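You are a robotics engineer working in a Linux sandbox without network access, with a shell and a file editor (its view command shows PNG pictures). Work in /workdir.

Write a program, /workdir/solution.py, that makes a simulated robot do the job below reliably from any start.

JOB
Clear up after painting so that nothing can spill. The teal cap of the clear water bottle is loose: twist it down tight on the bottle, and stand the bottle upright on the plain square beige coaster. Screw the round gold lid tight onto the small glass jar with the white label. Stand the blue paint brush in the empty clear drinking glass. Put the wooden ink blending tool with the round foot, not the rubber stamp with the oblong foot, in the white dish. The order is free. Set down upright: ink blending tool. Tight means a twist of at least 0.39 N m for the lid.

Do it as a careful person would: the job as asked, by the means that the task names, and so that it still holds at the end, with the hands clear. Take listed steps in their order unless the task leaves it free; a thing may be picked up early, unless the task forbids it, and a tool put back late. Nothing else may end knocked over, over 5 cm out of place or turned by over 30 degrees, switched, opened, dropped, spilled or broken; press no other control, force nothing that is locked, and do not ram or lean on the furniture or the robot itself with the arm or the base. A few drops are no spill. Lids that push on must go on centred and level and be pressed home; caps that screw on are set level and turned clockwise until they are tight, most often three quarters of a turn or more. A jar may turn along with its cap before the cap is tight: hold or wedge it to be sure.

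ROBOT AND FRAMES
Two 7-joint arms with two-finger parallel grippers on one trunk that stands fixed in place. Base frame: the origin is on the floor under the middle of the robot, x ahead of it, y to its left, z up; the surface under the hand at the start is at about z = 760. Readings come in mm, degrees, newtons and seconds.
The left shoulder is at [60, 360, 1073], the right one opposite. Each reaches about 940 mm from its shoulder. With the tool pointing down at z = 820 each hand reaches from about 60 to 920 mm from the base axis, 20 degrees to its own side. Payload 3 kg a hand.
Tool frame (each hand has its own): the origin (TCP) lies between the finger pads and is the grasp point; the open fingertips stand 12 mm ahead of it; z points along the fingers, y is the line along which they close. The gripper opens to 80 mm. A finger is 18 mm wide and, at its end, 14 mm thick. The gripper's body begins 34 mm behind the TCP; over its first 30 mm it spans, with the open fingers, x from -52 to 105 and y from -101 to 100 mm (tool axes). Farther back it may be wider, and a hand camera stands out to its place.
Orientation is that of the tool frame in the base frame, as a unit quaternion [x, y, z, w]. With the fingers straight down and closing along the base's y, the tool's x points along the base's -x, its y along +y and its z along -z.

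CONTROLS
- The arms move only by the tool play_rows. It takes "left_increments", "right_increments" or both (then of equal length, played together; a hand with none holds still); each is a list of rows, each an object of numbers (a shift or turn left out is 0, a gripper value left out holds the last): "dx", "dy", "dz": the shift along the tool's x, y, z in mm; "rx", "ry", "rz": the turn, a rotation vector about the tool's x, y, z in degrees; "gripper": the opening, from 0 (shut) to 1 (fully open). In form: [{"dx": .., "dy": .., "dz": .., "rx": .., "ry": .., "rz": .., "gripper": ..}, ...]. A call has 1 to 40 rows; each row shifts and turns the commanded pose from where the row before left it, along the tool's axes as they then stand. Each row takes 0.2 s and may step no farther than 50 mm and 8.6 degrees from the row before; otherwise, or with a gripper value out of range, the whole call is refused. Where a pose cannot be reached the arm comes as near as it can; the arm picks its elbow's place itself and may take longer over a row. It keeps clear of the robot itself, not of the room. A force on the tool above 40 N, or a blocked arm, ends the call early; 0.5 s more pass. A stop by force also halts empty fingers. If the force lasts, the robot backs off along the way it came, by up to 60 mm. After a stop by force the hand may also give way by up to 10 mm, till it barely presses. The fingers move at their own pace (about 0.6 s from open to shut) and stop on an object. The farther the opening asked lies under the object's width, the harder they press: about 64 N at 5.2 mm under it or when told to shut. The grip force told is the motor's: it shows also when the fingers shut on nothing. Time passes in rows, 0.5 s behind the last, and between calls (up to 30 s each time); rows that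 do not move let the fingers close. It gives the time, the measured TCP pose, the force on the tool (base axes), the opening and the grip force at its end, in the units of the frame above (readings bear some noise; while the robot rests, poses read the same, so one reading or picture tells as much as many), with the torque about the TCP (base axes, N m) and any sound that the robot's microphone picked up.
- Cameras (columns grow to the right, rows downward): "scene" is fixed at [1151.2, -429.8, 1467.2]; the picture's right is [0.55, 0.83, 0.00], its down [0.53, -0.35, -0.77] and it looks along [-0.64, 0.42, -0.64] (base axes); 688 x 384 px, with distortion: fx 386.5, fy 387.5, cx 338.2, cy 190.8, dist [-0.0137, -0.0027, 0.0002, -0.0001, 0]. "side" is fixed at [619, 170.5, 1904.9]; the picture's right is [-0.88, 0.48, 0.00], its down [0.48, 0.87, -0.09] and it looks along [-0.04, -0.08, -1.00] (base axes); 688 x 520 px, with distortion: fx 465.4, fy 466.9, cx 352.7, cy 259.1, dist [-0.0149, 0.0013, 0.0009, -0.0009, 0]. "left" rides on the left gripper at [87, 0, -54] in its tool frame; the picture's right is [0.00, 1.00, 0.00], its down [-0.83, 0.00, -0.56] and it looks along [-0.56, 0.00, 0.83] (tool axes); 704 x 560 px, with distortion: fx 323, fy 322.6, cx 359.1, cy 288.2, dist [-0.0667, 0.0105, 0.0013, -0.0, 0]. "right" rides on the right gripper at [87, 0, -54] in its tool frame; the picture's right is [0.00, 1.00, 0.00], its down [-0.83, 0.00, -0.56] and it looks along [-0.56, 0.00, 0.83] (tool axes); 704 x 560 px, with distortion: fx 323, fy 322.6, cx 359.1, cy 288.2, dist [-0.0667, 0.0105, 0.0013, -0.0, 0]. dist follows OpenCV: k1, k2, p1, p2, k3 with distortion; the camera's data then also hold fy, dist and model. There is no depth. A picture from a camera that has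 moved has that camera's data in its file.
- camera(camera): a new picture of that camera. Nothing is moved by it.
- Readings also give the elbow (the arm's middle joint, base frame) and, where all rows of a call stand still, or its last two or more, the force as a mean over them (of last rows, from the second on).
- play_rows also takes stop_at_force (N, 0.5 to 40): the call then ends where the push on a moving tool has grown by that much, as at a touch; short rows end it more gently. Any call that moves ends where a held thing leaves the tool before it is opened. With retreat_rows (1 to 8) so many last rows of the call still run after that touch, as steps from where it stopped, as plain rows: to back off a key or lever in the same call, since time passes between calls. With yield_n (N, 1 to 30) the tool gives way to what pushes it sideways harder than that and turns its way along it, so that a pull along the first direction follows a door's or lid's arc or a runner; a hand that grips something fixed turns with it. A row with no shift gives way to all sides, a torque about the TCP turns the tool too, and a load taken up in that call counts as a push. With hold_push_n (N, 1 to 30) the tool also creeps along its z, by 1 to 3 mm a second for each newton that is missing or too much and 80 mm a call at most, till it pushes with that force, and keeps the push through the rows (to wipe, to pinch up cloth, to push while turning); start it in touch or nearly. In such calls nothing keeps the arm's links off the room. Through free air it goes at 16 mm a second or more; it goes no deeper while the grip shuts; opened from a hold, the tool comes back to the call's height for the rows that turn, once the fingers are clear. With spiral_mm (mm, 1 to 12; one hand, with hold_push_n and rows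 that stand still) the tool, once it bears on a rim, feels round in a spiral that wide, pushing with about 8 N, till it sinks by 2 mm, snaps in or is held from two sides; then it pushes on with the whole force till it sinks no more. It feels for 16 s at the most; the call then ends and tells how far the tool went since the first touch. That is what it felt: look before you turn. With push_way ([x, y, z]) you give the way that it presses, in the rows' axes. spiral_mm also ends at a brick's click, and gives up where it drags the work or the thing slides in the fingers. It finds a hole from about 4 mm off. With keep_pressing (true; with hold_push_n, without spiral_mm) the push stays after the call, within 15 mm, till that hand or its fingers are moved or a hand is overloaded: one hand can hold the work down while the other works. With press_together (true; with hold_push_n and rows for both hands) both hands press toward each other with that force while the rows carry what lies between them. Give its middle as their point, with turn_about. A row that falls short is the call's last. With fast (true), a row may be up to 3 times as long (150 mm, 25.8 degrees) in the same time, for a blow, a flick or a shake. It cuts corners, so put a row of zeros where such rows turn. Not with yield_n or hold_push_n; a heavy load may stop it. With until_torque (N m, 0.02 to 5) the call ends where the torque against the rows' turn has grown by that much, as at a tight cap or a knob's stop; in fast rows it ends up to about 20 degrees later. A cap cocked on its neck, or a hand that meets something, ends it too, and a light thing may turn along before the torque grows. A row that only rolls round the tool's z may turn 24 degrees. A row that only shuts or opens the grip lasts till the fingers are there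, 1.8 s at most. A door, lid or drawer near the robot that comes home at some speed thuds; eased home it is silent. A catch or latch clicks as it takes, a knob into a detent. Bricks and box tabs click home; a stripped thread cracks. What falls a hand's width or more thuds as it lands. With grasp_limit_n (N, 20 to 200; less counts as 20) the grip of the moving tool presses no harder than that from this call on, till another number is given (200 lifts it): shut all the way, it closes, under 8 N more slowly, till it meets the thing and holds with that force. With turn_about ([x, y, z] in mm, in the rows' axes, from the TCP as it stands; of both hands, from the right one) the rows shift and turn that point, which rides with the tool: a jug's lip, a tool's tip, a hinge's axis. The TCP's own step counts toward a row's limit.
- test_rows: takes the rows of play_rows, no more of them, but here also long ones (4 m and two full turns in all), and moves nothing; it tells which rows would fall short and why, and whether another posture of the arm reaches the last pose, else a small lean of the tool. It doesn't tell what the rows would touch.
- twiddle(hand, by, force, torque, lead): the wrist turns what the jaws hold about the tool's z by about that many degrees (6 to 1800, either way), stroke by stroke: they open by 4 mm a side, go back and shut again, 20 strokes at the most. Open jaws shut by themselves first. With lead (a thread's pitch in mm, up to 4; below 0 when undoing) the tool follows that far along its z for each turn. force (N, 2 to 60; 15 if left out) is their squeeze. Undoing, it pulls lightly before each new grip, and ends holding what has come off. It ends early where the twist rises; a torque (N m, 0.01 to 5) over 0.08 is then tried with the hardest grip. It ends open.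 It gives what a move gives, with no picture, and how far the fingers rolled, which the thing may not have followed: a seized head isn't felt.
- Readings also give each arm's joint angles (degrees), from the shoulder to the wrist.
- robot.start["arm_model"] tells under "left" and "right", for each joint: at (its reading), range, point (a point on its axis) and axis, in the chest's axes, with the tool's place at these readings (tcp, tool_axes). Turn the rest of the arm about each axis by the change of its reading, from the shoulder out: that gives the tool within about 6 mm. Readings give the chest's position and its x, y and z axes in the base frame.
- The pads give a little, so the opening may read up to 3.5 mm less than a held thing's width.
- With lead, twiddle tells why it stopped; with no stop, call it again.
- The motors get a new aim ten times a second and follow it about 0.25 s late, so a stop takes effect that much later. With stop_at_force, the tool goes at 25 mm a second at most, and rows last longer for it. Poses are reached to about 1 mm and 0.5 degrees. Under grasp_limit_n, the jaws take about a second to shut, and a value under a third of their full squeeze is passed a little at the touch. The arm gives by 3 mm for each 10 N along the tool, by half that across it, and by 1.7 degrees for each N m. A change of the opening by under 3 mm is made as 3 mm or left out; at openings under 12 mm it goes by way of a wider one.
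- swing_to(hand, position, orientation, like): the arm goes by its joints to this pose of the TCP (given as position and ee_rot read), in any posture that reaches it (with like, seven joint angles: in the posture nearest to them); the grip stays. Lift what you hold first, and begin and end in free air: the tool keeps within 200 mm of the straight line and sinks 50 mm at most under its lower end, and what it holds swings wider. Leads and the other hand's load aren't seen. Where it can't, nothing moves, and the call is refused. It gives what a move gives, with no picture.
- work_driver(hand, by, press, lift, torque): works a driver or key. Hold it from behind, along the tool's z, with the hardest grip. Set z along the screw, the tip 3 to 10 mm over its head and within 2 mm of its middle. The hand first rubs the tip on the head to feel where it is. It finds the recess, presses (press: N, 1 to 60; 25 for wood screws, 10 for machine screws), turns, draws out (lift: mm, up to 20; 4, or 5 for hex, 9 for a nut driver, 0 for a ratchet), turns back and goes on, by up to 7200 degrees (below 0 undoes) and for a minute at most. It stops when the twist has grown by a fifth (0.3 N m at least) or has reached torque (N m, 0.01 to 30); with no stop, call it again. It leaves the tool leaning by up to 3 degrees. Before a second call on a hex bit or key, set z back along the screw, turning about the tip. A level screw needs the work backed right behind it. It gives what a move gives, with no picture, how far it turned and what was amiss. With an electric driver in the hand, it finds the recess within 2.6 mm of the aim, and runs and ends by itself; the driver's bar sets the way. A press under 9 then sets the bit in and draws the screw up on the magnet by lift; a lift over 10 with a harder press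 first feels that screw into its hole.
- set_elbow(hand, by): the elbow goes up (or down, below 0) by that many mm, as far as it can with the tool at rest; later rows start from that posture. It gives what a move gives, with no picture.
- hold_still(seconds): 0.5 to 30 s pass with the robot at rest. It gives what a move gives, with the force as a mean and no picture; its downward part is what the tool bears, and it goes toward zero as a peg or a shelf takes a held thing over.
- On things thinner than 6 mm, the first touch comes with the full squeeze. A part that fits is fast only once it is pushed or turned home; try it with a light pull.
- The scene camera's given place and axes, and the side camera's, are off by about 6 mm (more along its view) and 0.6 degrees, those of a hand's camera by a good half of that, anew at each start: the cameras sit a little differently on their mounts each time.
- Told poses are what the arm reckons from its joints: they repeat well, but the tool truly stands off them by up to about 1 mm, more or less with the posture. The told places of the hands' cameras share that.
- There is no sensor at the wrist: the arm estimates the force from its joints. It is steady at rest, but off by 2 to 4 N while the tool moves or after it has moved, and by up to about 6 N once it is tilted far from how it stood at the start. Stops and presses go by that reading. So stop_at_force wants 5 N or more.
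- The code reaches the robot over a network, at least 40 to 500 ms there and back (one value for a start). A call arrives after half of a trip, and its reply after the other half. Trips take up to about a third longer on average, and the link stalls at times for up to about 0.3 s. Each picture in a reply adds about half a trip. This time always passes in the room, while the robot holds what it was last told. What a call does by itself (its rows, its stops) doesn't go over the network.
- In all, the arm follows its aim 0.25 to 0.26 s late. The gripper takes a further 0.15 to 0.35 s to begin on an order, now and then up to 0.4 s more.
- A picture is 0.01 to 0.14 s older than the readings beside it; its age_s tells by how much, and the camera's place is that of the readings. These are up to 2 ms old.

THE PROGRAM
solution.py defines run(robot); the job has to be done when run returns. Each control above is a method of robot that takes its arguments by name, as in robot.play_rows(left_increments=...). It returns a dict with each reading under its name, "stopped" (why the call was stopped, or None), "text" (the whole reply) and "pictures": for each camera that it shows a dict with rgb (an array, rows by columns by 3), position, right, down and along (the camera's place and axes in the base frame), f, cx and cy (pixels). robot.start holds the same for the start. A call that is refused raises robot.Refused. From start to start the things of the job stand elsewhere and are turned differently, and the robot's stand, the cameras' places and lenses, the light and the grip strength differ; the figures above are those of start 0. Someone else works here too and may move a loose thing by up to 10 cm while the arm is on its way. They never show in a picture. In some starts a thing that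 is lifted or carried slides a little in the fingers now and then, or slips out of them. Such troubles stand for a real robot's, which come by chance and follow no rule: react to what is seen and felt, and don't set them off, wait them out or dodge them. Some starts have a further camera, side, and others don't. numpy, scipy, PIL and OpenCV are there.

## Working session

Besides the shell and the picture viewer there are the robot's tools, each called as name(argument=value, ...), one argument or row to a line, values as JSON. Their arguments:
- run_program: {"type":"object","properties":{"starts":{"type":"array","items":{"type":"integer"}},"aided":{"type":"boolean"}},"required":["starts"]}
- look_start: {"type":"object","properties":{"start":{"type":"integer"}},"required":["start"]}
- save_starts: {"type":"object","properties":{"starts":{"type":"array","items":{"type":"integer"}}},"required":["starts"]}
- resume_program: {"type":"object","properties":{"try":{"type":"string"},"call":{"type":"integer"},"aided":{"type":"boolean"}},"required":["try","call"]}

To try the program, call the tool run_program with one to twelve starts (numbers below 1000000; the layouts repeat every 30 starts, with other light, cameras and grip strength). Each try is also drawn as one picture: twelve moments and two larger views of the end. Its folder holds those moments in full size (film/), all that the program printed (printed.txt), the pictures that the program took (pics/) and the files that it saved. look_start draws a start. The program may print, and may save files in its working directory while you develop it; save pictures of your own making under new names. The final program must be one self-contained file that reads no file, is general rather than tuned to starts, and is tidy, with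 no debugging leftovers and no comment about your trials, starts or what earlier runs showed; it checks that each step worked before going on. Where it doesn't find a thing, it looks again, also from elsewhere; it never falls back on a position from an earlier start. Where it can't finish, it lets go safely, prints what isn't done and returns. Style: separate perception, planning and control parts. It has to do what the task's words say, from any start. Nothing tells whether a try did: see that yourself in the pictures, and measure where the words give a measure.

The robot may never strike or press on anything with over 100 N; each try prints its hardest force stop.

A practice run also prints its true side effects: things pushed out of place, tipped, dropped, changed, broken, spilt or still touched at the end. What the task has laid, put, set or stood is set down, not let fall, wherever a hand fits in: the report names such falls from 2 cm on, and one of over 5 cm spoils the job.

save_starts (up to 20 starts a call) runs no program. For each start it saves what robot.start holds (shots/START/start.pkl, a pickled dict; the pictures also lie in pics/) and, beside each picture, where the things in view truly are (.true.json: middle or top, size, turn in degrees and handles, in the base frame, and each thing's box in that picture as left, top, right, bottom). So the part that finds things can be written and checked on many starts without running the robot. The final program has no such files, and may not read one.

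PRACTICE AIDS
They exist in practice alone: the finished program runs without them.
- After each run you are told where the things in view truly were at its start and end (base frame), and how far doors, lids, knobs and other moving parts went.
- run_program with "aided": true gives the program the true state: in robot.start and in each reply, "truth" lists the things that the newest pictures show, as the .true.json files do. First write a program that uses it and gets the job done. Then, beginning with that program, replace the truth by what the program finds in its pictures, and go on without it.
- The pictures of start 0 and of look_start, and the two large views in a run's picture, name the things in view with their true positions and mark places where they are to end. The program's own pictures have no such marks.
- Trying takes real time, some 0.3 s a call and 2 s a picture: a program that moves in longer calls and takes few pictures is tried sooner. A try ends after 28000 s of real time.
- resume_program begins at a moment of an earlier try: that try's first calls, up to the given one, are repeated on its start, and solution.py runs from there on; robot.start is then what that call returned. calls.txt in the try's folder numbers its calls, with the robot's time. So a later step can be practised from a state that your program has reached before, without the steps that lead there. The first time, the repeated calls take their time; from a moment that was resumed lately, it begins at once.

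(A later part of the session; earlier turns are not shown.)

```bash
cd /workdir; ls; wc -l src/*; cat dev/probe.py; cat dev/build.sh; cat dev/lg.sh dev/sm.sh
```

```text
dev
pics
runs
shots
solution.py
src
start0
   43 src/a_head.py
  428 src/b_perception.py
  484 src/c_planning.py
  550 src/d_control.py
 1505 total


# ---------------- DEV PROBE ----------------
import sys as _sys, time as _time, traceback as _tb
_N={'water bottle':'bottle','chipboard blank':'coaster','clip jar':'jar','paint brush':'brush','ink blending tool':'tool','sponge dish':'dish','brush water glass':'glass','rubber stamp':'stamp'}
_LOG=[None]; _T={}
def _log(*a): print(*a,file=_LOG[0],flush=True)
def _f(v,n=1): return ' '.join('%.*f'%(n,x) for x in v)
def _truth(o):
    tr=o.get('truth') or []
    if isinstance(tr,dict): tr=tr.get('things',[])
    out=[]
    for t in tr:
        if 'centre' not in t: continue
        n=_N.get(t['name'],t['name'])
        if n=='lid' and t['size'][0]<40: n='cap'
        if n.startswith(('ink pad','chipboard div')): n+=str(round(t['centre'][1]/25))
        v=(*t['centre'],t.get('yaw',0),t.get('tilt',0))
        if n not in _T or max(abs(a-b) for a,b in zip(v,_T[n]))>0.5:
            if n in _T or n in _N.values() or n in('lid','cap'): out.append('%s(%s)'%(n,_f(v,0)))
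            _T[n]=v
    return ' '.join(out)
class _Spy:
    def __init__(s,r): s.r=r; s.start=r.start; s.Refused=r.Refused; s.n=0; _log('START',_truth(r.start))
    def __getattr__(s,name):
        def call(**k):
            o=getattr(s.r,name)(**k); s.n+=1
            st=[f.name for f in _tb.extract_stack() if f.name not in('call','play','follow','move_all','run','<module>','<genexpr>','view')][-2:]
            hs=[h for h in HANDS if h+'_increments' in k or k.get('camera')==h or k.get('hand')==h]
            txt=[]
            for h in hs:
                if h+'_position' not in o: continue
                A=Rotation.from_quat(o[h+'_ee_rot']).as_matrix()
                txt.append('%s[%s|%s] F%s Tz%.2f/%.2f o%.1f'%(h[0].upper(),_f(o[h+'_position']),_f(np.degrees([np.arctan2(A[0,1],-A[1,1])%(2*np.pi),np.arctan2(A[2,0],-A[2,2])]),0),_f(o[h+'_ft_force'],0),o[h+'_wrist_torque'][2],o[OTHER[h]+'_wrist_torque'][2],o[h+'_opening'])+(' J'+_f(o[h+'_joint angles'],0) if len(k.get(h+'_increments',[0]*99))>9 else ''))
            extra=[l[:130] for l in o['text'].split('\n') if l and not l.startswith(('left_','right_','chest','time_s')) and 'allow a turn' not in l and 'stops so far' not in l and name!='camera']
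            extra=['TOUCH' if 'as much as was asked' in l else l for l in extra]
            _log(s.n,'%.0fs'%o.get('time_s',0),'.'.join(st),'CAM' if name=='camera' else '',*txt,_truth(o),*(['!!']+extra if extra else []))
            return o
        return call
_find=find
def find(kind,views,near=None,within=np.inf,**k):
    r=_find(kind,views,near,within,**k)
    if near is not None or r is None:
        t=_T.get({'closed jar':'lid','bottle':'cap'}.get(kind,kind))
        if near is not None: _log('  FIND',kind,r and _f(r[:3])+' s%.2f'%r.score,'err '+_f((r.x-t[0],r.y-t[1])) if r and t else '')
    return r
_find_all=find_all
def find_all(views,*a,**k):
    t0=_time.process_time(); r=_find_all(views,*a,**k); out=[]
    for n,s in r.items():
        t=_T.get({'closed jar':'lid','bottle':'cap'}.get(n,n))
        out.append('%s(%s s%.2f%s)'%(n,_f(s[:3] if n in('brush',) else s[:2],0),s.score,' e%.1f'%apart(s,t) if t else ''))
    _log('  SURVEY',len(views),' '.join(out),'%.0fs'%(_time.process_time()-t0)); return r
_ti=Trouble.__init__
def _tinit(s,m): _ti(s,m); _log('  TROUBLE',m)
Trouble.__init__=_tinit
_run=run
def run(robot):
    _LOG[0]=open('log.txt','w')
    _run(_Spy(robot))
MOST_ATTEMPTS=3
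#!/bin/bash
cd /workdir; cat src/*.py > solution.py
if [ "$1" = dev ]; then cat dev/probe.py >> solution.py; fi
if [ -n "$2" ]; then cat $2 >> solution.py; fi
python3 -m py_compile solution.py && (python3 -m pyflakes solution.py 2>/dev/null; wc -l solution.py); rm -rf __pycache__
#!/bin/bash
# lg.sh run from to : log lines of calls from..to
awk -v a=$2 -v b=$3 '/^[0-9]/{n=$1} n>=a&&n<=b' /workdir/runs/$1/log.txt | grep -v "_views_from" | sed 's/chipboard divider([^)]*)//g' | cut -c1-${4:-230}
#!/bin/bash
# summary of notable log lines
for d in "$@"; do echo "== $d"; awk '/^[0-9]/{n=$1} /FIND/{sub(/^ *FIND /,""); sub(/ [-0-9.]+ [-0-9.]+ [-0-9.]+ s/," s"); sub(/ err /,"|"); printf "%s:%s; ",n,$0} END{print ""}' $d/log.txt; grep -E 'TROUBLE|!!' $d/log.txt | grep -vE '!! TOUCH$|torque grew' | cut -c1-330; done
```

```bash
cd /workdir; cat src/a_head.py; cat src/d_control.py | head -420
```

```text
"""Clear up after painting, with two arms.

The program has three parts. Perception finds the things in the pictures of the
hand cameras. Planning picks hands, grasps and ways that the arms reach and that
keep clear of everything else. Control carries the plans out and checks each step.
Lengths are in mm, angles in degrees, places in the base frame.
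"""
import contextlib
import copy
import itertools
from collections import Counter, namedtuple

import cv2
import numpy as np
from scipy import ndimage
from scipy.spatial.transform import Rotation

TABLE = 760.0
UP = np.array([0.0, 0.0, 1.0])
HANDS = ("left", "right")
OTHER = {"left": "right", "right": "left"}


def heading(angle):
    """Level unit vector(s) at the given angle(s) from the base's x."""
    angle = np.radians(angle)
    return np.stack([np.cos(angle), np.sin(angle), np.zeros_like(angle)], -1)


def unit(vector):
    return vector / np.linalg.norm(vector, axis=-1, keepdims=True)


def apart(a, b):
    """Level distance between two places."""
    return float(np.hypot(a[0] - b[0], a[1] - b[1]))


def combinations(*values):
    """Every combination of the values, one to a row."""
    return np.array(list(itertools.product(*values)), float)


# ======================================================================================
# Control
# ======================================================================================

# The most that one row may shift (mm) and turn (degrees).
BRISK, STEADY, SLOW, CREEP = (45.0, 8.0), (22.0, 6.0), (5.0, 4.0), (1.5, 3.0)
TOUCH_N, PRESS_N, HOLD_N, FULL_GRIP_N = 7.0, 12.0, 40.0, 200.0
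TIGHT_NM, FIRM_NM = 0.8, 0.52
SAME_PLACE = 12.0
MOST_ATTEMPTS, MOST_STEPS = 6, 40

PARK = {"left": (330, 600, 1120, 180, 0), "right": (330, -600, 1120, 180, 0)}
VIEWPOINTS = [{"right": (630, y, 1125, 180, 15), "left": (630, y + 500, 1125, 180, 15)} for y in (-380, -210, -40)]
MORE_VIEWPOINTS = [{"right": (x, y, 1060, 180, 5), "left": (x, y + 560, 1060, 180, 5)}
                   for y in (-450, -290, -120, 0) for x in (540, 740)]


class Trouble(Exception):
    """A step has not worked, so the table has to be looked at anew."""


def required(plan, complaint):
    if plan is None:
        raise Trouble(complaint)
    return plan


class Hands:
    """The robot's controls and readings, in terms of poses."""

    def __init__(self, robot):
        self.robot, self.readings = robot, dict(robot.start)
        self.turns = dict.fromkeys(HANDS, 180.0)

    def axes(self, hand):
        return Rotation.from_quat(self.readings[f"{hand}_ee_rot"]).as_matrix()

    def pose(self, hand):
        axes = self.axes(hand)
        turn, lean = np.degrees([np.arctan2(axes[0, 1], -axes[1, 1]), np.arctan2(axes[2, 0], -axes[2, 2])])
        turn += 360 * round((self.turns[hand] - turn) / 360)
        return np.array([*self.readings[f"{hand}_position"], turn, lean])

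    def opening(self, hand):
        return self.readings[f"{hand}_opening"]

    def twist(self, hand):
        """The clockwise torque that this hand puts on what the other one holds."""
        return (self.readings[f"{hand}_wrist_torque"][2] - self.readings[f"{OTHER[hand]}_wrist_torque"][2]) / 2

    def view(self, hand):
        self.readings.update(self.robot.camera(camera=hand))
        return View(self.readings["pictures"][hand], self.pose(hand)[:3], self.axes(hand), self.opening(hand))

    def play(self, rows, **options):
        """Play each hand's rows; tells why they were stopped, or None."""
        try:
            self.readings.update(self.robot.play_rows(
                **{f"{hand}_increments": own for hand, own in rows.items()}, **options))
        except self.robot.Refused as refusal:
            raise Trouble(f"a move was refused: {refusal}") from refusal
        return self.readings["stopped"]

    def _rows(self, hand, stations):
        places = np.vstack([self.pose(hand)[:3], stations[:, :3]])
        axes = np.concatenate([[self.axes(hand)], tool_axes(stations)])
        shifts = np.einsum("ni,nij->nj", np.diff(places, axis=0), axes[:-1])
        turns = Rotation.from_matrix(axes[:-1].transpose(0, 2, 1) @ axes[1:]).as_rotvec(degrees=True)
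        return [dict(zip(("dx", "dy", "dz", "rx", "ry", "rz"), row)) for row in np.hstack([shifts, turns]).tolist()]

    def follow(self, ways, pace, openings=None, **options):
        """Lead each hand through its poses, easing in and out; tells why it was stopped, or None."""
        ways = {hand: np.vstack([self.pose(hand), way]) for hand, way in ways.items()}
        marks = {}
        for hand, way in ways.items():
            steps = np.diff(way, axis=0, prepend=way[:1])
            marks[hand] = np.cumsum(np.maximum(np.linalg.norm(steps[:, :3], axis=1) / pace[0],
                                               np.linalg.norm(steps[:, 3:], axis=1) / pace[1]) + 1e-6)
        count = int(max(own[-1] for own in marks.values())) + 3
        speeds = np.minimum(np.arange(1, count + 1), np.arange(count, 0, -1)).clip(0, 3)
        for shares in np.array_split(np.cumsum(speeds) / speeds.sum(), (count + 39) // 40):
            rows = {}
            for hand, way in ways.items():
                stations = np.stack([np.interp(shares * marks[hand][-1], marks[hand], part) for part in way.T], 1)
                rows[hand] = self._rows(hand, stations)
                self.turns[hand] = (stations[0, 3] + stations[-1, 3]) / 2
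            for hand, opening in (openings or {}).items():
                rows[hand][0]["gripper"] = opening / 80
            if self.play(rows, **options):
                break
        return self.readings["stopped"]

    def move_all(self, ways, pace=BRISK, openings=None):
        """Go through free air, and make sure of arriving."""
        for _ in range(2):
            stopped = self.follow(ways, pace, openings)
            if stopped:
                raise Trouble(f"a move was stopped: {stopped}")
            ways = {hand: np.atleast_2d(way)[-1] for hand, way in ways.items()}
            if all(np.abs(self.pose(hand) - end).max() < 6 for hand, end in ways.items()):
                return
        raise Trouble("a pose was not reached")

    def move(self, hand, way, pace=BRISK):
        self.move_all({hand: way}, pace)

    def rise(self, hand, pace=BRISK):
        pose = self.pose(hand)
        if pose[2] < safe_height(pose) - 8:
            self.move(hand, at_height(pose, safe_height(pose)), pace)

    def travel(self, poses, openings):
        """Take empty hands up, across above everything, and straight down to their poses."""
        for hand in poses:
            self.rise(hand)
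        over = {hand: at_height(pose, max(pose[2], safe_height(pose))) for hand, pose in poses.items()}
        self.move_all(over, BRISK, openings)
        for hand, pose in poses.items():
            if pose[2] < over[hand][2]:
                self.move(hand, pose, STEADY)

    def straighten(self, hand, joints):
        """Bring the elbow, which wanders as the arm works, back to about these joint angles."""
        with contextlib.suppress(self.robot.Refused):
            self.readings.update(self.robot.swing_to(
                hand=hand, position=self.readings[f"{hand}_position"],
                orientation=self.readings[f"{hand}_ee_rot"], like=np.degrees(joints).tolist()))

    def approach(self, hand, pose):
        """Go the last stretch to a pose gently, giving up at a touch."""
        for _ in range(3):
            self.follow({hand: pose}, SLOW, stop_at_force=TOUCH_N)
            if np.linalg.norm(self.pose(hand)[:3] - pose[:3]) < 1.8:
                return
        if np.linalg.norm(self.pose(hand)[:3] - pose[:3]) > 3.0:
            raise Trouble("something is in the hand's way")

    def feel_down(self, hand, pose):
        """Sink till the hand or its load touches; tells how far above the pose that is."""
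        for _ in range(3):
            before = self.pose(hand)[2]
            touched = self.follow({hand: shifted(pose, -7 * UP)}, CREEP, stop_at_force=TOUCH_N)
            height = self.pose(hand)[2]
            if not touched or height < pose[2] + 2 or before - height < 1:
                break
        return height - pose[2]

    def set_opening(self, hand, opening):
        """Open or narrow the empty hand; a grip is first eased, so that the thing stays where it is."""
        now = self.opening(hand)
        easing = [{"gripper": min(now + 5, 80) / 80}, {}] if self.readings[f"{hand}_grasp_force"] > 5 else []
        if abs(now - opening) > 3:
            self.play({hand: easing + [{"gripper": opening / 80}]})

    def squeeze(self, hand, width, force):
        """Shut the fingers on something that should be this wide."""
        self.play({hand: [{"gripper": 0.0}, {}, {}]}, grasp_limit_n=force)
        if not self.holds(hand, width):
            raise Trouble(f"the fingers shut to {self.opening(hand):.0f} mm instead of {width:.0f}")

    def holds(self, hand, width):
        return -5.0 < self.opening(hand) - width < 3.5


# What a hand carries: its name, the pose it was taken at, and its underside and outline (tool frame).
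Load = namedtuple("Load", "name grasp underside outline")


class Worker:
    """Looks, takes, carries and sets down, and keeps the scene up to date."""

    def __init__(self, robot):
        start = robot.start
        self.hands = Hands(robot)
        self.arms = {hand: Arm(start["arm_model"][hand], start["chest position"], start["chest axes"])
                     for hand in HANDS}
        self.cameras, self.loads, self.scene = {}, {}, None

    def _views_from(self, viewpoints):
        views = {hand: [] for hand in HANDS}
        for poses in viewpoints:
            self.hands.travel(poses, dict.fromkeys(HANDS, 80))
            for hand in HANDS:
                views[hand].append(self.hands.view(hand))
        if not self.cameras:
            self.cameras = {hand: (camera_mount(own), table_colour(own)) for hand, own in views.items()}
        return [view.develop(*self.cameras[hand]) for hand, own in views.items() for view in own]

    def survey(self):
        """Look the table over, and again from elsewhere if a thing is missing."""
        views = self._views_from(VIEWPOINTS)
        things = find_all(views)
        if missing(things):
            views += self._views_from(MORE_VIEWPOINTS)
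            things = find_all(views)
        self.scene = Scene(self.arms, things, *table_map(views))
        for hand, arm in self.arms.items():
            self.hands.straighten(hand, arm.solve(self.hands.pose(hand)[None])[0][0])

    def look_at(self, hand, name, within=20.0):
        """Find a thing anew with this hand's camera; tells how far it is from where it was, or None."""
        outlines = [self.loads[hand].outline] if hand in self.loads else []
        view = self.hands.view(hand).develop(*self.cameras[hand], outlines)
        before = self.scene.things[name]
        now = find(name, [view.over(self.scene.support(name))], before, within)
        if now is None:
            return None
        self.scene.things[name] = now
        return np.array([now.x - before.x, now.y - before.y, 0.0])

    def confirm(self, hand, name):
        """As look_at, for a thing that has to be about where it was."""
        shift = self.look_at(hand, name)
        if shift is None or np.linalg.norm(shift) > SAME_PLACE:
            raise Trouble(f"the {name} is no longer seen where it was")
        return shift

    def hover(self, hand, name, grasp):
        """Bring the hand over a grasp and look; tells how far the thing is from where it was."""
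        self.hands.travel({hand: shifted(grasp, HOVER * UP), OTHER[hand]: PARK[OTHER[hand]]},
                          {hand: max(GRIPS[name].opening, 46)})
        return self.confirm(hand, name)

    def grasp(self, hand, name, grasp):
        """Shut the hand on a round thing from above."""
        grasp = shifted(grasp, self.hover(hand, name, grasp))
        self.hands.move(hand, shifted(grasp, 32 * UP), STEADY)
        self.hands.approach(hand, grasp)
        self.hands.squeeze(hand, GRIPS[name].width, GRIPS[name].force)

    def take(self, hand, name, grasp):
        self.grasp(hand, name, grasp)
        grip, axes = GRIPS[name], self.hands.axes(hand)
        outline = [circle(radius + 3, level - grip.height, 16)[0]
                   for _, _, radius, top in SOLIDS[name] for level in (-3, top)]
        self.loads[hand] = Load(name, self.hands.pose(hand), circle(grip.foot, -grip.height, 12)[0] @ axes,
                                np.vstack(outline) @ axes)

    def check_load(self, hand):
        name = self.loads[hand].name
        if not self.hands.holds(hand, GRIPS[name].width):
            raise Trouble(f"the {name} has slipped")

    def carry(self, hand, pose, end_height=0.0):
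        """Carry the load, low over the table, to above a pose."""
        load = self.loads[hand]
        way = self.scene.low_way(hand, self.hands.pose(hand), pose, load.name, load.underside)
        self.hands.move(hand, shifted(self.hands.pose(hand), 12 * UP), SLOW)
        self.check_load(hand)
        if way[0, 2] > self.hands.pose(hand)[2] + 10:
            self.hands.move(hand, way[0], STEADY)
        self.hands.move(hand, [*way, at_height(pose, max(way[-1, 2], TABLE + end_height))], STEADY)
        self.check_load(hand)

    def carry_to(self, hand, target, plan, looking_height):
        """Carry the load over a target, following that if it was moved; gives the pose to set it down at."""
        for _ in range(3):
            pose = required(plan(), f"there is no room for the hand at the {target}")
            self.carry(hand, pose, looking_height)
            shift = self.look_at(hand, target)
            if shift is not None and np.linalg.norm(shift) < SAME_PLACE:
                return shifted(pose, shift)
            if shift is None and self.look_at(hand, target, 125.0) is None:
                self.hands.rise(hand, STEADY)
                required(self.look_at(hand, target, 125.0), f"the {target} is no longer seen")
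        raise Trouble(f"the {target} does not stay in its place")

    def set_down(self, hand, pose):
        """Lower the load till it stands, let go and rise."""
        name = self.loads[hand].name
        way = [at_height(pose, self.hands.pose(hand)[2]), shifted(pose, 8 * UP)]
        self.hands.follow({hand: way}, SLOW, stop_at_force=TOUCH_N)
        self.hands.feel_down(hand, pose)
        self.hands.set_opening(hand, GRIPS[name].opening)
        del self.loads[hand]
        self.scene.things[name] = Sighting(*pose[:2], 0.0, 1.0)
        self.hands.move(hand, shifted(self.hands.pose(hand), 35 * UP), STEADY)

    def shift(self, name, place, spin=0.0):
        """Take a round thing to a bare place, turning it by about `spin`; tells by how much it did turn."""
        hand, grasp = required(plan_transfer(self.scene, name, place, spin=spin), f"the {name} cannot be moved")
        self.take(hand, name, grasp)
        pose = plan_pose(self.scene, hand, name, place, 0.0, grasp[4], grasp[3] + spin)[0]
        self.carry(hand, pose)
        self.set_down(hand, pose)
        return pose[3] - grasp[3]

    def stand_on(self, name, target):
        """Stand a round thing in the middle of a target, by way of the other hand if need be."""
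        scene, support = self.scene, SUPPORT[target]
        if not plan_transfer(scene, name, scene.things[target], support):
            self.shift(name, required(plan_relay(scene, name, 45.0), f"there is no room to pass the {name} on"))
        hand, grasp = required(plan_transfer(scene, name, scene.things[target], support),
                               f"no hand can take the {name} to the {target}")

        def plan():
            pose, merit = plan_pose(scene, hand, name, scene.things[target], support, grasp[4], grasp[3])
            return pose if np.isfinite(merit) else None

        self.take(hand, name, grasp)
        self.set_down(hand, self.carry_to(hand, target, plan, 130.0))

    def let_go(self):
        """Put back what a hand still carries, and get both hands clear."""
        for hand in HANDS:
            load = self.loads.get(hand)
            if load and self.hands.opening(hand) > 3:
                if apart(self.hands.pose(hand), load.grasp) > 5:
                    self.hands.travel({hand: shifted(load.grasp, 30 * UP)}, {})
                self.set_down(hand, load.grasp)
            self.loads.pop(hand, None)
            if self.hands.readings[f"{hand}_grasp_force"] > 5:
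                self.hands.set_opening(hand, min(self.hands.opening(hand) + 16, 80))
            self.hands.rise(hand)


class Job(Worker):
    """The four tasks."""

    def __init__(self, robot):
        super().__init__(robot)
        self.run_down, self.tight = set(), set()
        self.jar_home, self.jar_spin = None, 0.0

    def open_tasks(self):
        """What is still to do, by the latest look: descriptions, each with the step that does it."""
        things = self.scene.things

        def within(name, place, distance):
            return name in things and place is not None and apart(things[name], place) < distance

        tasks = (
            ("the ink blending tool does not stand in the dish", self.put_tool_away,
             within("tool", things.get("dish"), 28)),
            ("the bottle's cap is not tight", self.close_bottle, "bottle" in self.tight),
            ("the bottle does not stand on the coaster", self.put_bottle_away,
             within("bottle", things.get("coaster"), 14)),
            ("the gold lid is not tight on the jar", self.close_jar, "closed jar" in self.tight & things.keys()),
            ("the jar is not back in its place", self.put_jar_back, self.jar_home is None),
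            ("the brush does not stand in the glass", self.put_brush_away, "standing brush" in things))
        return {description: step for description, step, done in tasks if not done}

    def expect(self, *names):
        for name in names:
            required(self.scene.things.get(name), f"the {name} is not found")

    def put_tool_away(self):
        self.expect("tool", "dish")
        self.stand_on("tool", "dish")

    def put_bottle_away(self):
        self.expect("bottle", "coaster")
        if "bottle" not in self.run_down:
            raise Trouble("the bottle cannot be lifted by its loose cap")
        self.stand_on("bottle", "coaster")

    def close_bottle(self):
        self.expect("bottle")
        scene = self.scene
        if "bottle" not in self.run_down:
            hand, first, angle = required(plan_cap_roll(scene), "there is no room for a hand over the bottle")
            self.grasp(hand, "bottle", first)
            self.roll_down(hand, "bottle", angle)
        if plan_hold(scene, "bottle").merit < 0:
            coaster = scene.things.get("coaster")
            if coaster and plan_holds(scene, "bottle", [coaster[:2]], SUPPORT["coaster"])[0].merit >= 0:
                self.stand_on("bottle", "coaster")
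            else:
                self.shift("bottle", required(plan_workplace(scene, "bottle"), "there is no room to hold the bottle"))
        self.tighten("bottle")
        if "coaster" in scene.things and not scene.support("bottle"):
            self.put_bottle_away()

    def close_jar(self):
        scene = self.scene
        if "closed jar" not in scene.things:
            self.tight.discard("closed jar")
            self.put_lid_on()
        if plan_hold(scene, "closed jar").merit < 0:
            spot = required(plan_workplace(scene, "closed jar"), "there is no room to hold the jar")
            self.jar_home = self.jar_home or scene.things["closed jar"]
            self.jar_spin += self.shift("closed jar", spot)
        self.tighten("closed jar")
        if self.jar_home:
            self.put_jar_back()

    def put_jar_back(self):
        self.expect("closed jar")
        if apart(self.scene.things["closed jar"], self.jar_home) > SAME_PLACE:
            self.jar_spin += self.shift("closed jar", self.jar_home, -self.jar_spin)
        self.jar_home = None

    def put_lid_on(self):
        self.expect("lid", "jar")
        scene, hands = self.scene, self.hands
        hand, grasp = required(plan_lid(scene), "no hand can take the lid to the jar")
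        self.take(hand, "lid", grasp)
        grasp = self.loads[hand].grasp
        off_centre = (scene.things["lid"][:2] - grasp[:2]) @ heading(grasp[3])[:2]

        def roll():
            return plan_roll(scene, hand, "lid", scene.things["jar"], SUPPORT["jar"] + GRIPS["lid"].height)

        seat = self.carry_to(hand, "jar", lambda: roll()[0], 150.0)
        seat = at_height(shifted(seat, -off_centre * heading(seat[3])),
                         grasp[2] - scene.support("lid") + SUPPORT["jar"])
        for way in plan_hooking(scene, hand, seat):
            hands.move(hand, shifted(way[0], 8 * UP), STEADY)
            hands.move(hand, way[0], SLOW)
            hands.follow({hand: way[1:]}, CREEP, stop_at_force=10)
            if abs(hands.feel_down(hand, seat)) < 2.5:
                break
        else:
            raise Trouble("the lid does not sink onto the jar")
        self.roll_down(hand, "closed jar", roll()[1])
        del self.loads[hand], scene.things["lid"], scene.things["jar"]

    def roll_down(self, hand, name, angle):
        """Run the gripped cap down its thread while pressing the vessel to the table, and let go."""
        hands = self.hands
```

```bash
cd /workdir; sed -n 420,560p src/d_control.py
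```

```text
        hands = self.hands
        hands.play({hand: [{}] * 8}, hold_push_n=PRESS_N)
        hands.turns[hand] -= angle / 2
        stopped = hands.play({hand: [{"rz": 8.0}] * int(min(angle, 235) / 8)}, hold_push_n=PRESS_N)
        if stopped:
            raise Trouble(f"the cap does not turn: {stopped}")
        hands.play({hand: [{"dz": -0.3 * PRESS_N}]})
        hands.set_opening(hand, GRIPS[name].opening)
        self.run_down.add(name)
        self.scene.things[name] = Sighting(*hands.pose(hand)[:2], 0.0, 1.0)
        hands.move(hand, shifted(hands.pose(hand), 35 * UP), STEADY)

    def tighten(self, name):
        """Hold the vessel from the side with one hand, and twist its cap tight with the other."""
        scene, hands = self.scene, self.hands
        hold = plan_hold(scene, name)
        holder = required(hold.holder, f"there is no room to hold the {name}")
        twister, grip = OTHER[holder], GRIPS[name]
        cap = np.array([*scene.things[name][:2], TABLE + scene.support(name) + grip.height, hold.pose[3], TWIST_LEAN])
        hands.travel({holder: (*cap[:2], SAFE_Z, cap[3], 15), twister: PARK[twister]}, {holder: 80})
        shift = self.confirm(holder, name)
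        side, cap = shifted(hold.pose, shift), shifted(cap, shift)
        hands.travel({holder: at_height(backed_off(side, HOLD_APPROACH), safe_height(side))}, {})
        try:
            hands.travel({twister: backed_off(cap, 170), holder: backed_off(side, HOLD_APPROACH)},
                         {twister: grip.opening})
            self.confirm(twister, name)
            hands.approach(holder, side)
            hands.squeeze(holder, 2 * grip.foot, HOLD_N)
            across = hands.axes(holder)[:, 1]
            cap = shifted(cap, (hands.pose(holder) - cap)[:3] @ across * across)
            scene.things[name] = Sighting(*cap[:2], 0.0, 1.0)
            hands.move(twister, backed_off(cap, 40), STEADY)
            hands.approach(twister, cap)
            strokes = int(400 / (hold.first - hold.last))
            if not any(self.twist_stroke(twister, name, cap, hold) for _ in range(strokes)):
                raise Trouble(f"the cap of the {name} does not get tight")
            self.tight.add(name)
        finally:
            hands.set_opening(twister, grip.opening)
            hands.move(twister, backed_off(hands.pose(twister), 40), STEADY)
            hands.move(twister, backed_off(cap, 210))
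            hands.set_opening(holder, 80)
            hands.move(holder, at_height(backed_off(side, HOLD_APPROACH), hands.pose(holder)[2] + 5), STEADY)
            hands.travel(PARK, {})

    def twist_stroke(self, hand, name, cap, hold):
        """Twist the cap as far as one grip allows; tells whether it got tight."""
        hands = self.hands
        first, last = (shifted(cap, turn=turn - cap[3]) for turn in (hold.first, hold.last))
        hands.set_opening(hand, GRIPS[name].opening)
        hands.move(hand, first, STEADY)
        slack = hands.twist(hand)
        hands.squeeze(hand, GRIPS[name].width, FULL_GRIP_N)
        hands.follow({hand: last}, (5.0, 3.0), until_torque=0.35)
        firm_steps = 0
        for _ in range(25):
            twist = hands.twist(hand) - slack
            firm_steps += twist > FIRM_NM
            if twist > TIGHT_NM or firm_steps > 6:
                return True
            if hands.pose(hand)[3] < last[3] + 1:
                break
            hands.follow({hand: shifted(hands.pose(hand), turn=-3.5)}, SLOW)
        return False

    def take_brush(self, hand, grasp):
        """Pinch the lying brush, with the fingertips just over the table; tells how it lies in the hand."""
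        hands, before = self.hands, self.scene.things["brush"]
        self.hover(hand, "brush", grasp)
        brush = self.scene.things["brush"]
        along = (grasp[:2] - before[:2]) @ heading(before.yaw)[:2]
        grasp = shifted(grasp, turn=(brush.yaw - before.yaw + 180) % 360 - 180)
        grasp[:2] = brush[:2] + along * heading(brush.yaw)[:2]
        hands.move_all({hand: shifted(grasp, 25 * UP)}, STEADY, {hand: GRIPS["brush"].opening})
        hands.approach(hand, grasp)
        hands.squeeze(hand, GRIPS["brush"].width, GRIPS["brush"].force)
        held = brush_in_hand(brush, hands.pose(hand))
        line = held.tail + np.linspace(0, 200, 21)[:, None] * held.way
        self.loads[hand] = Load("brush", hands.pose(hand), line - 4.5 * UP @ hands.axes(hand),
                                (line[:, None] + combinations((0,), (-9, 9), (-8, 8))).reshape(-1, 3))
        return held

    def put_brush_away(self):
        self.expect("brush", "glass")
        scene, hands = self.scene, self.hands
        plan = plan_brush(scene)
        if plan is None:
            hand, grasp, lay = required(plan_brush_relay(scene), "no hand can take the brush to the glass")
            self.take_brush(hand, grasp)
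            self.carry(hand, lay)
            self.set_down(hand, lay)
            return
        hand, grasp = plan
        held = self.take_brush(hand, grasp)
        self.carry_to(hand, "glass", lambda: plan_glass_view(scene, hand, held, grasp[4]), SAFE_Z - TABLE)
        pose, merit = plan_standing(scene, hand, held)
        if not np.isfinite(merit):
            raise Trouble("there is no room for the hand at the glass")
        hands.move(hand, shifted(pose, 185 * UP), STEADY)
        hands.move(hand, shifted(pose, 110 * UP), STEADY)
        self.check_load(hand)
        hands.follow({hand: shifted(pose, 8 * UP)}, SLOW, stop_at_force=TOUCH_N)
        if hands.feel_down(hand, shifted(pose, 4 * UP)) > 40:
            raise Trouble("the brush does not go into the glass")
        hands.set_opening(hand, 50)
        del self.loads[hand]
        hands.move(hand, backed_off(hands.pose(hand), 30), STEADY)
        hands.move(hand, at_height(hands.pose(hand), SAFE_Z + 70))


def run(robot):
    job, attempts = Job(robot), Counter()
    tasks = {"the table could not be looked at": None}
    for _ in range(MOST_STEPS):
        try:
            job.let_go()
            job.survey()
            tasks = job.open_tasks()
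            worth_trying = [task for task in tasks if attempts[task] < MOST_ATTEMPTS]
            if not worth_trying:
                break
            task = min(worth_trying, key=lambda task: attempts[task] // 3)
            attempts[task] += 1
            tasks[task]()
        except Trouble as trouble:
            print(f"Looking again, because {trouble}.")
    for task in tasks:
        print(f"Not done: {task}.")
    if not tasks:
        print("The job is done.")
```

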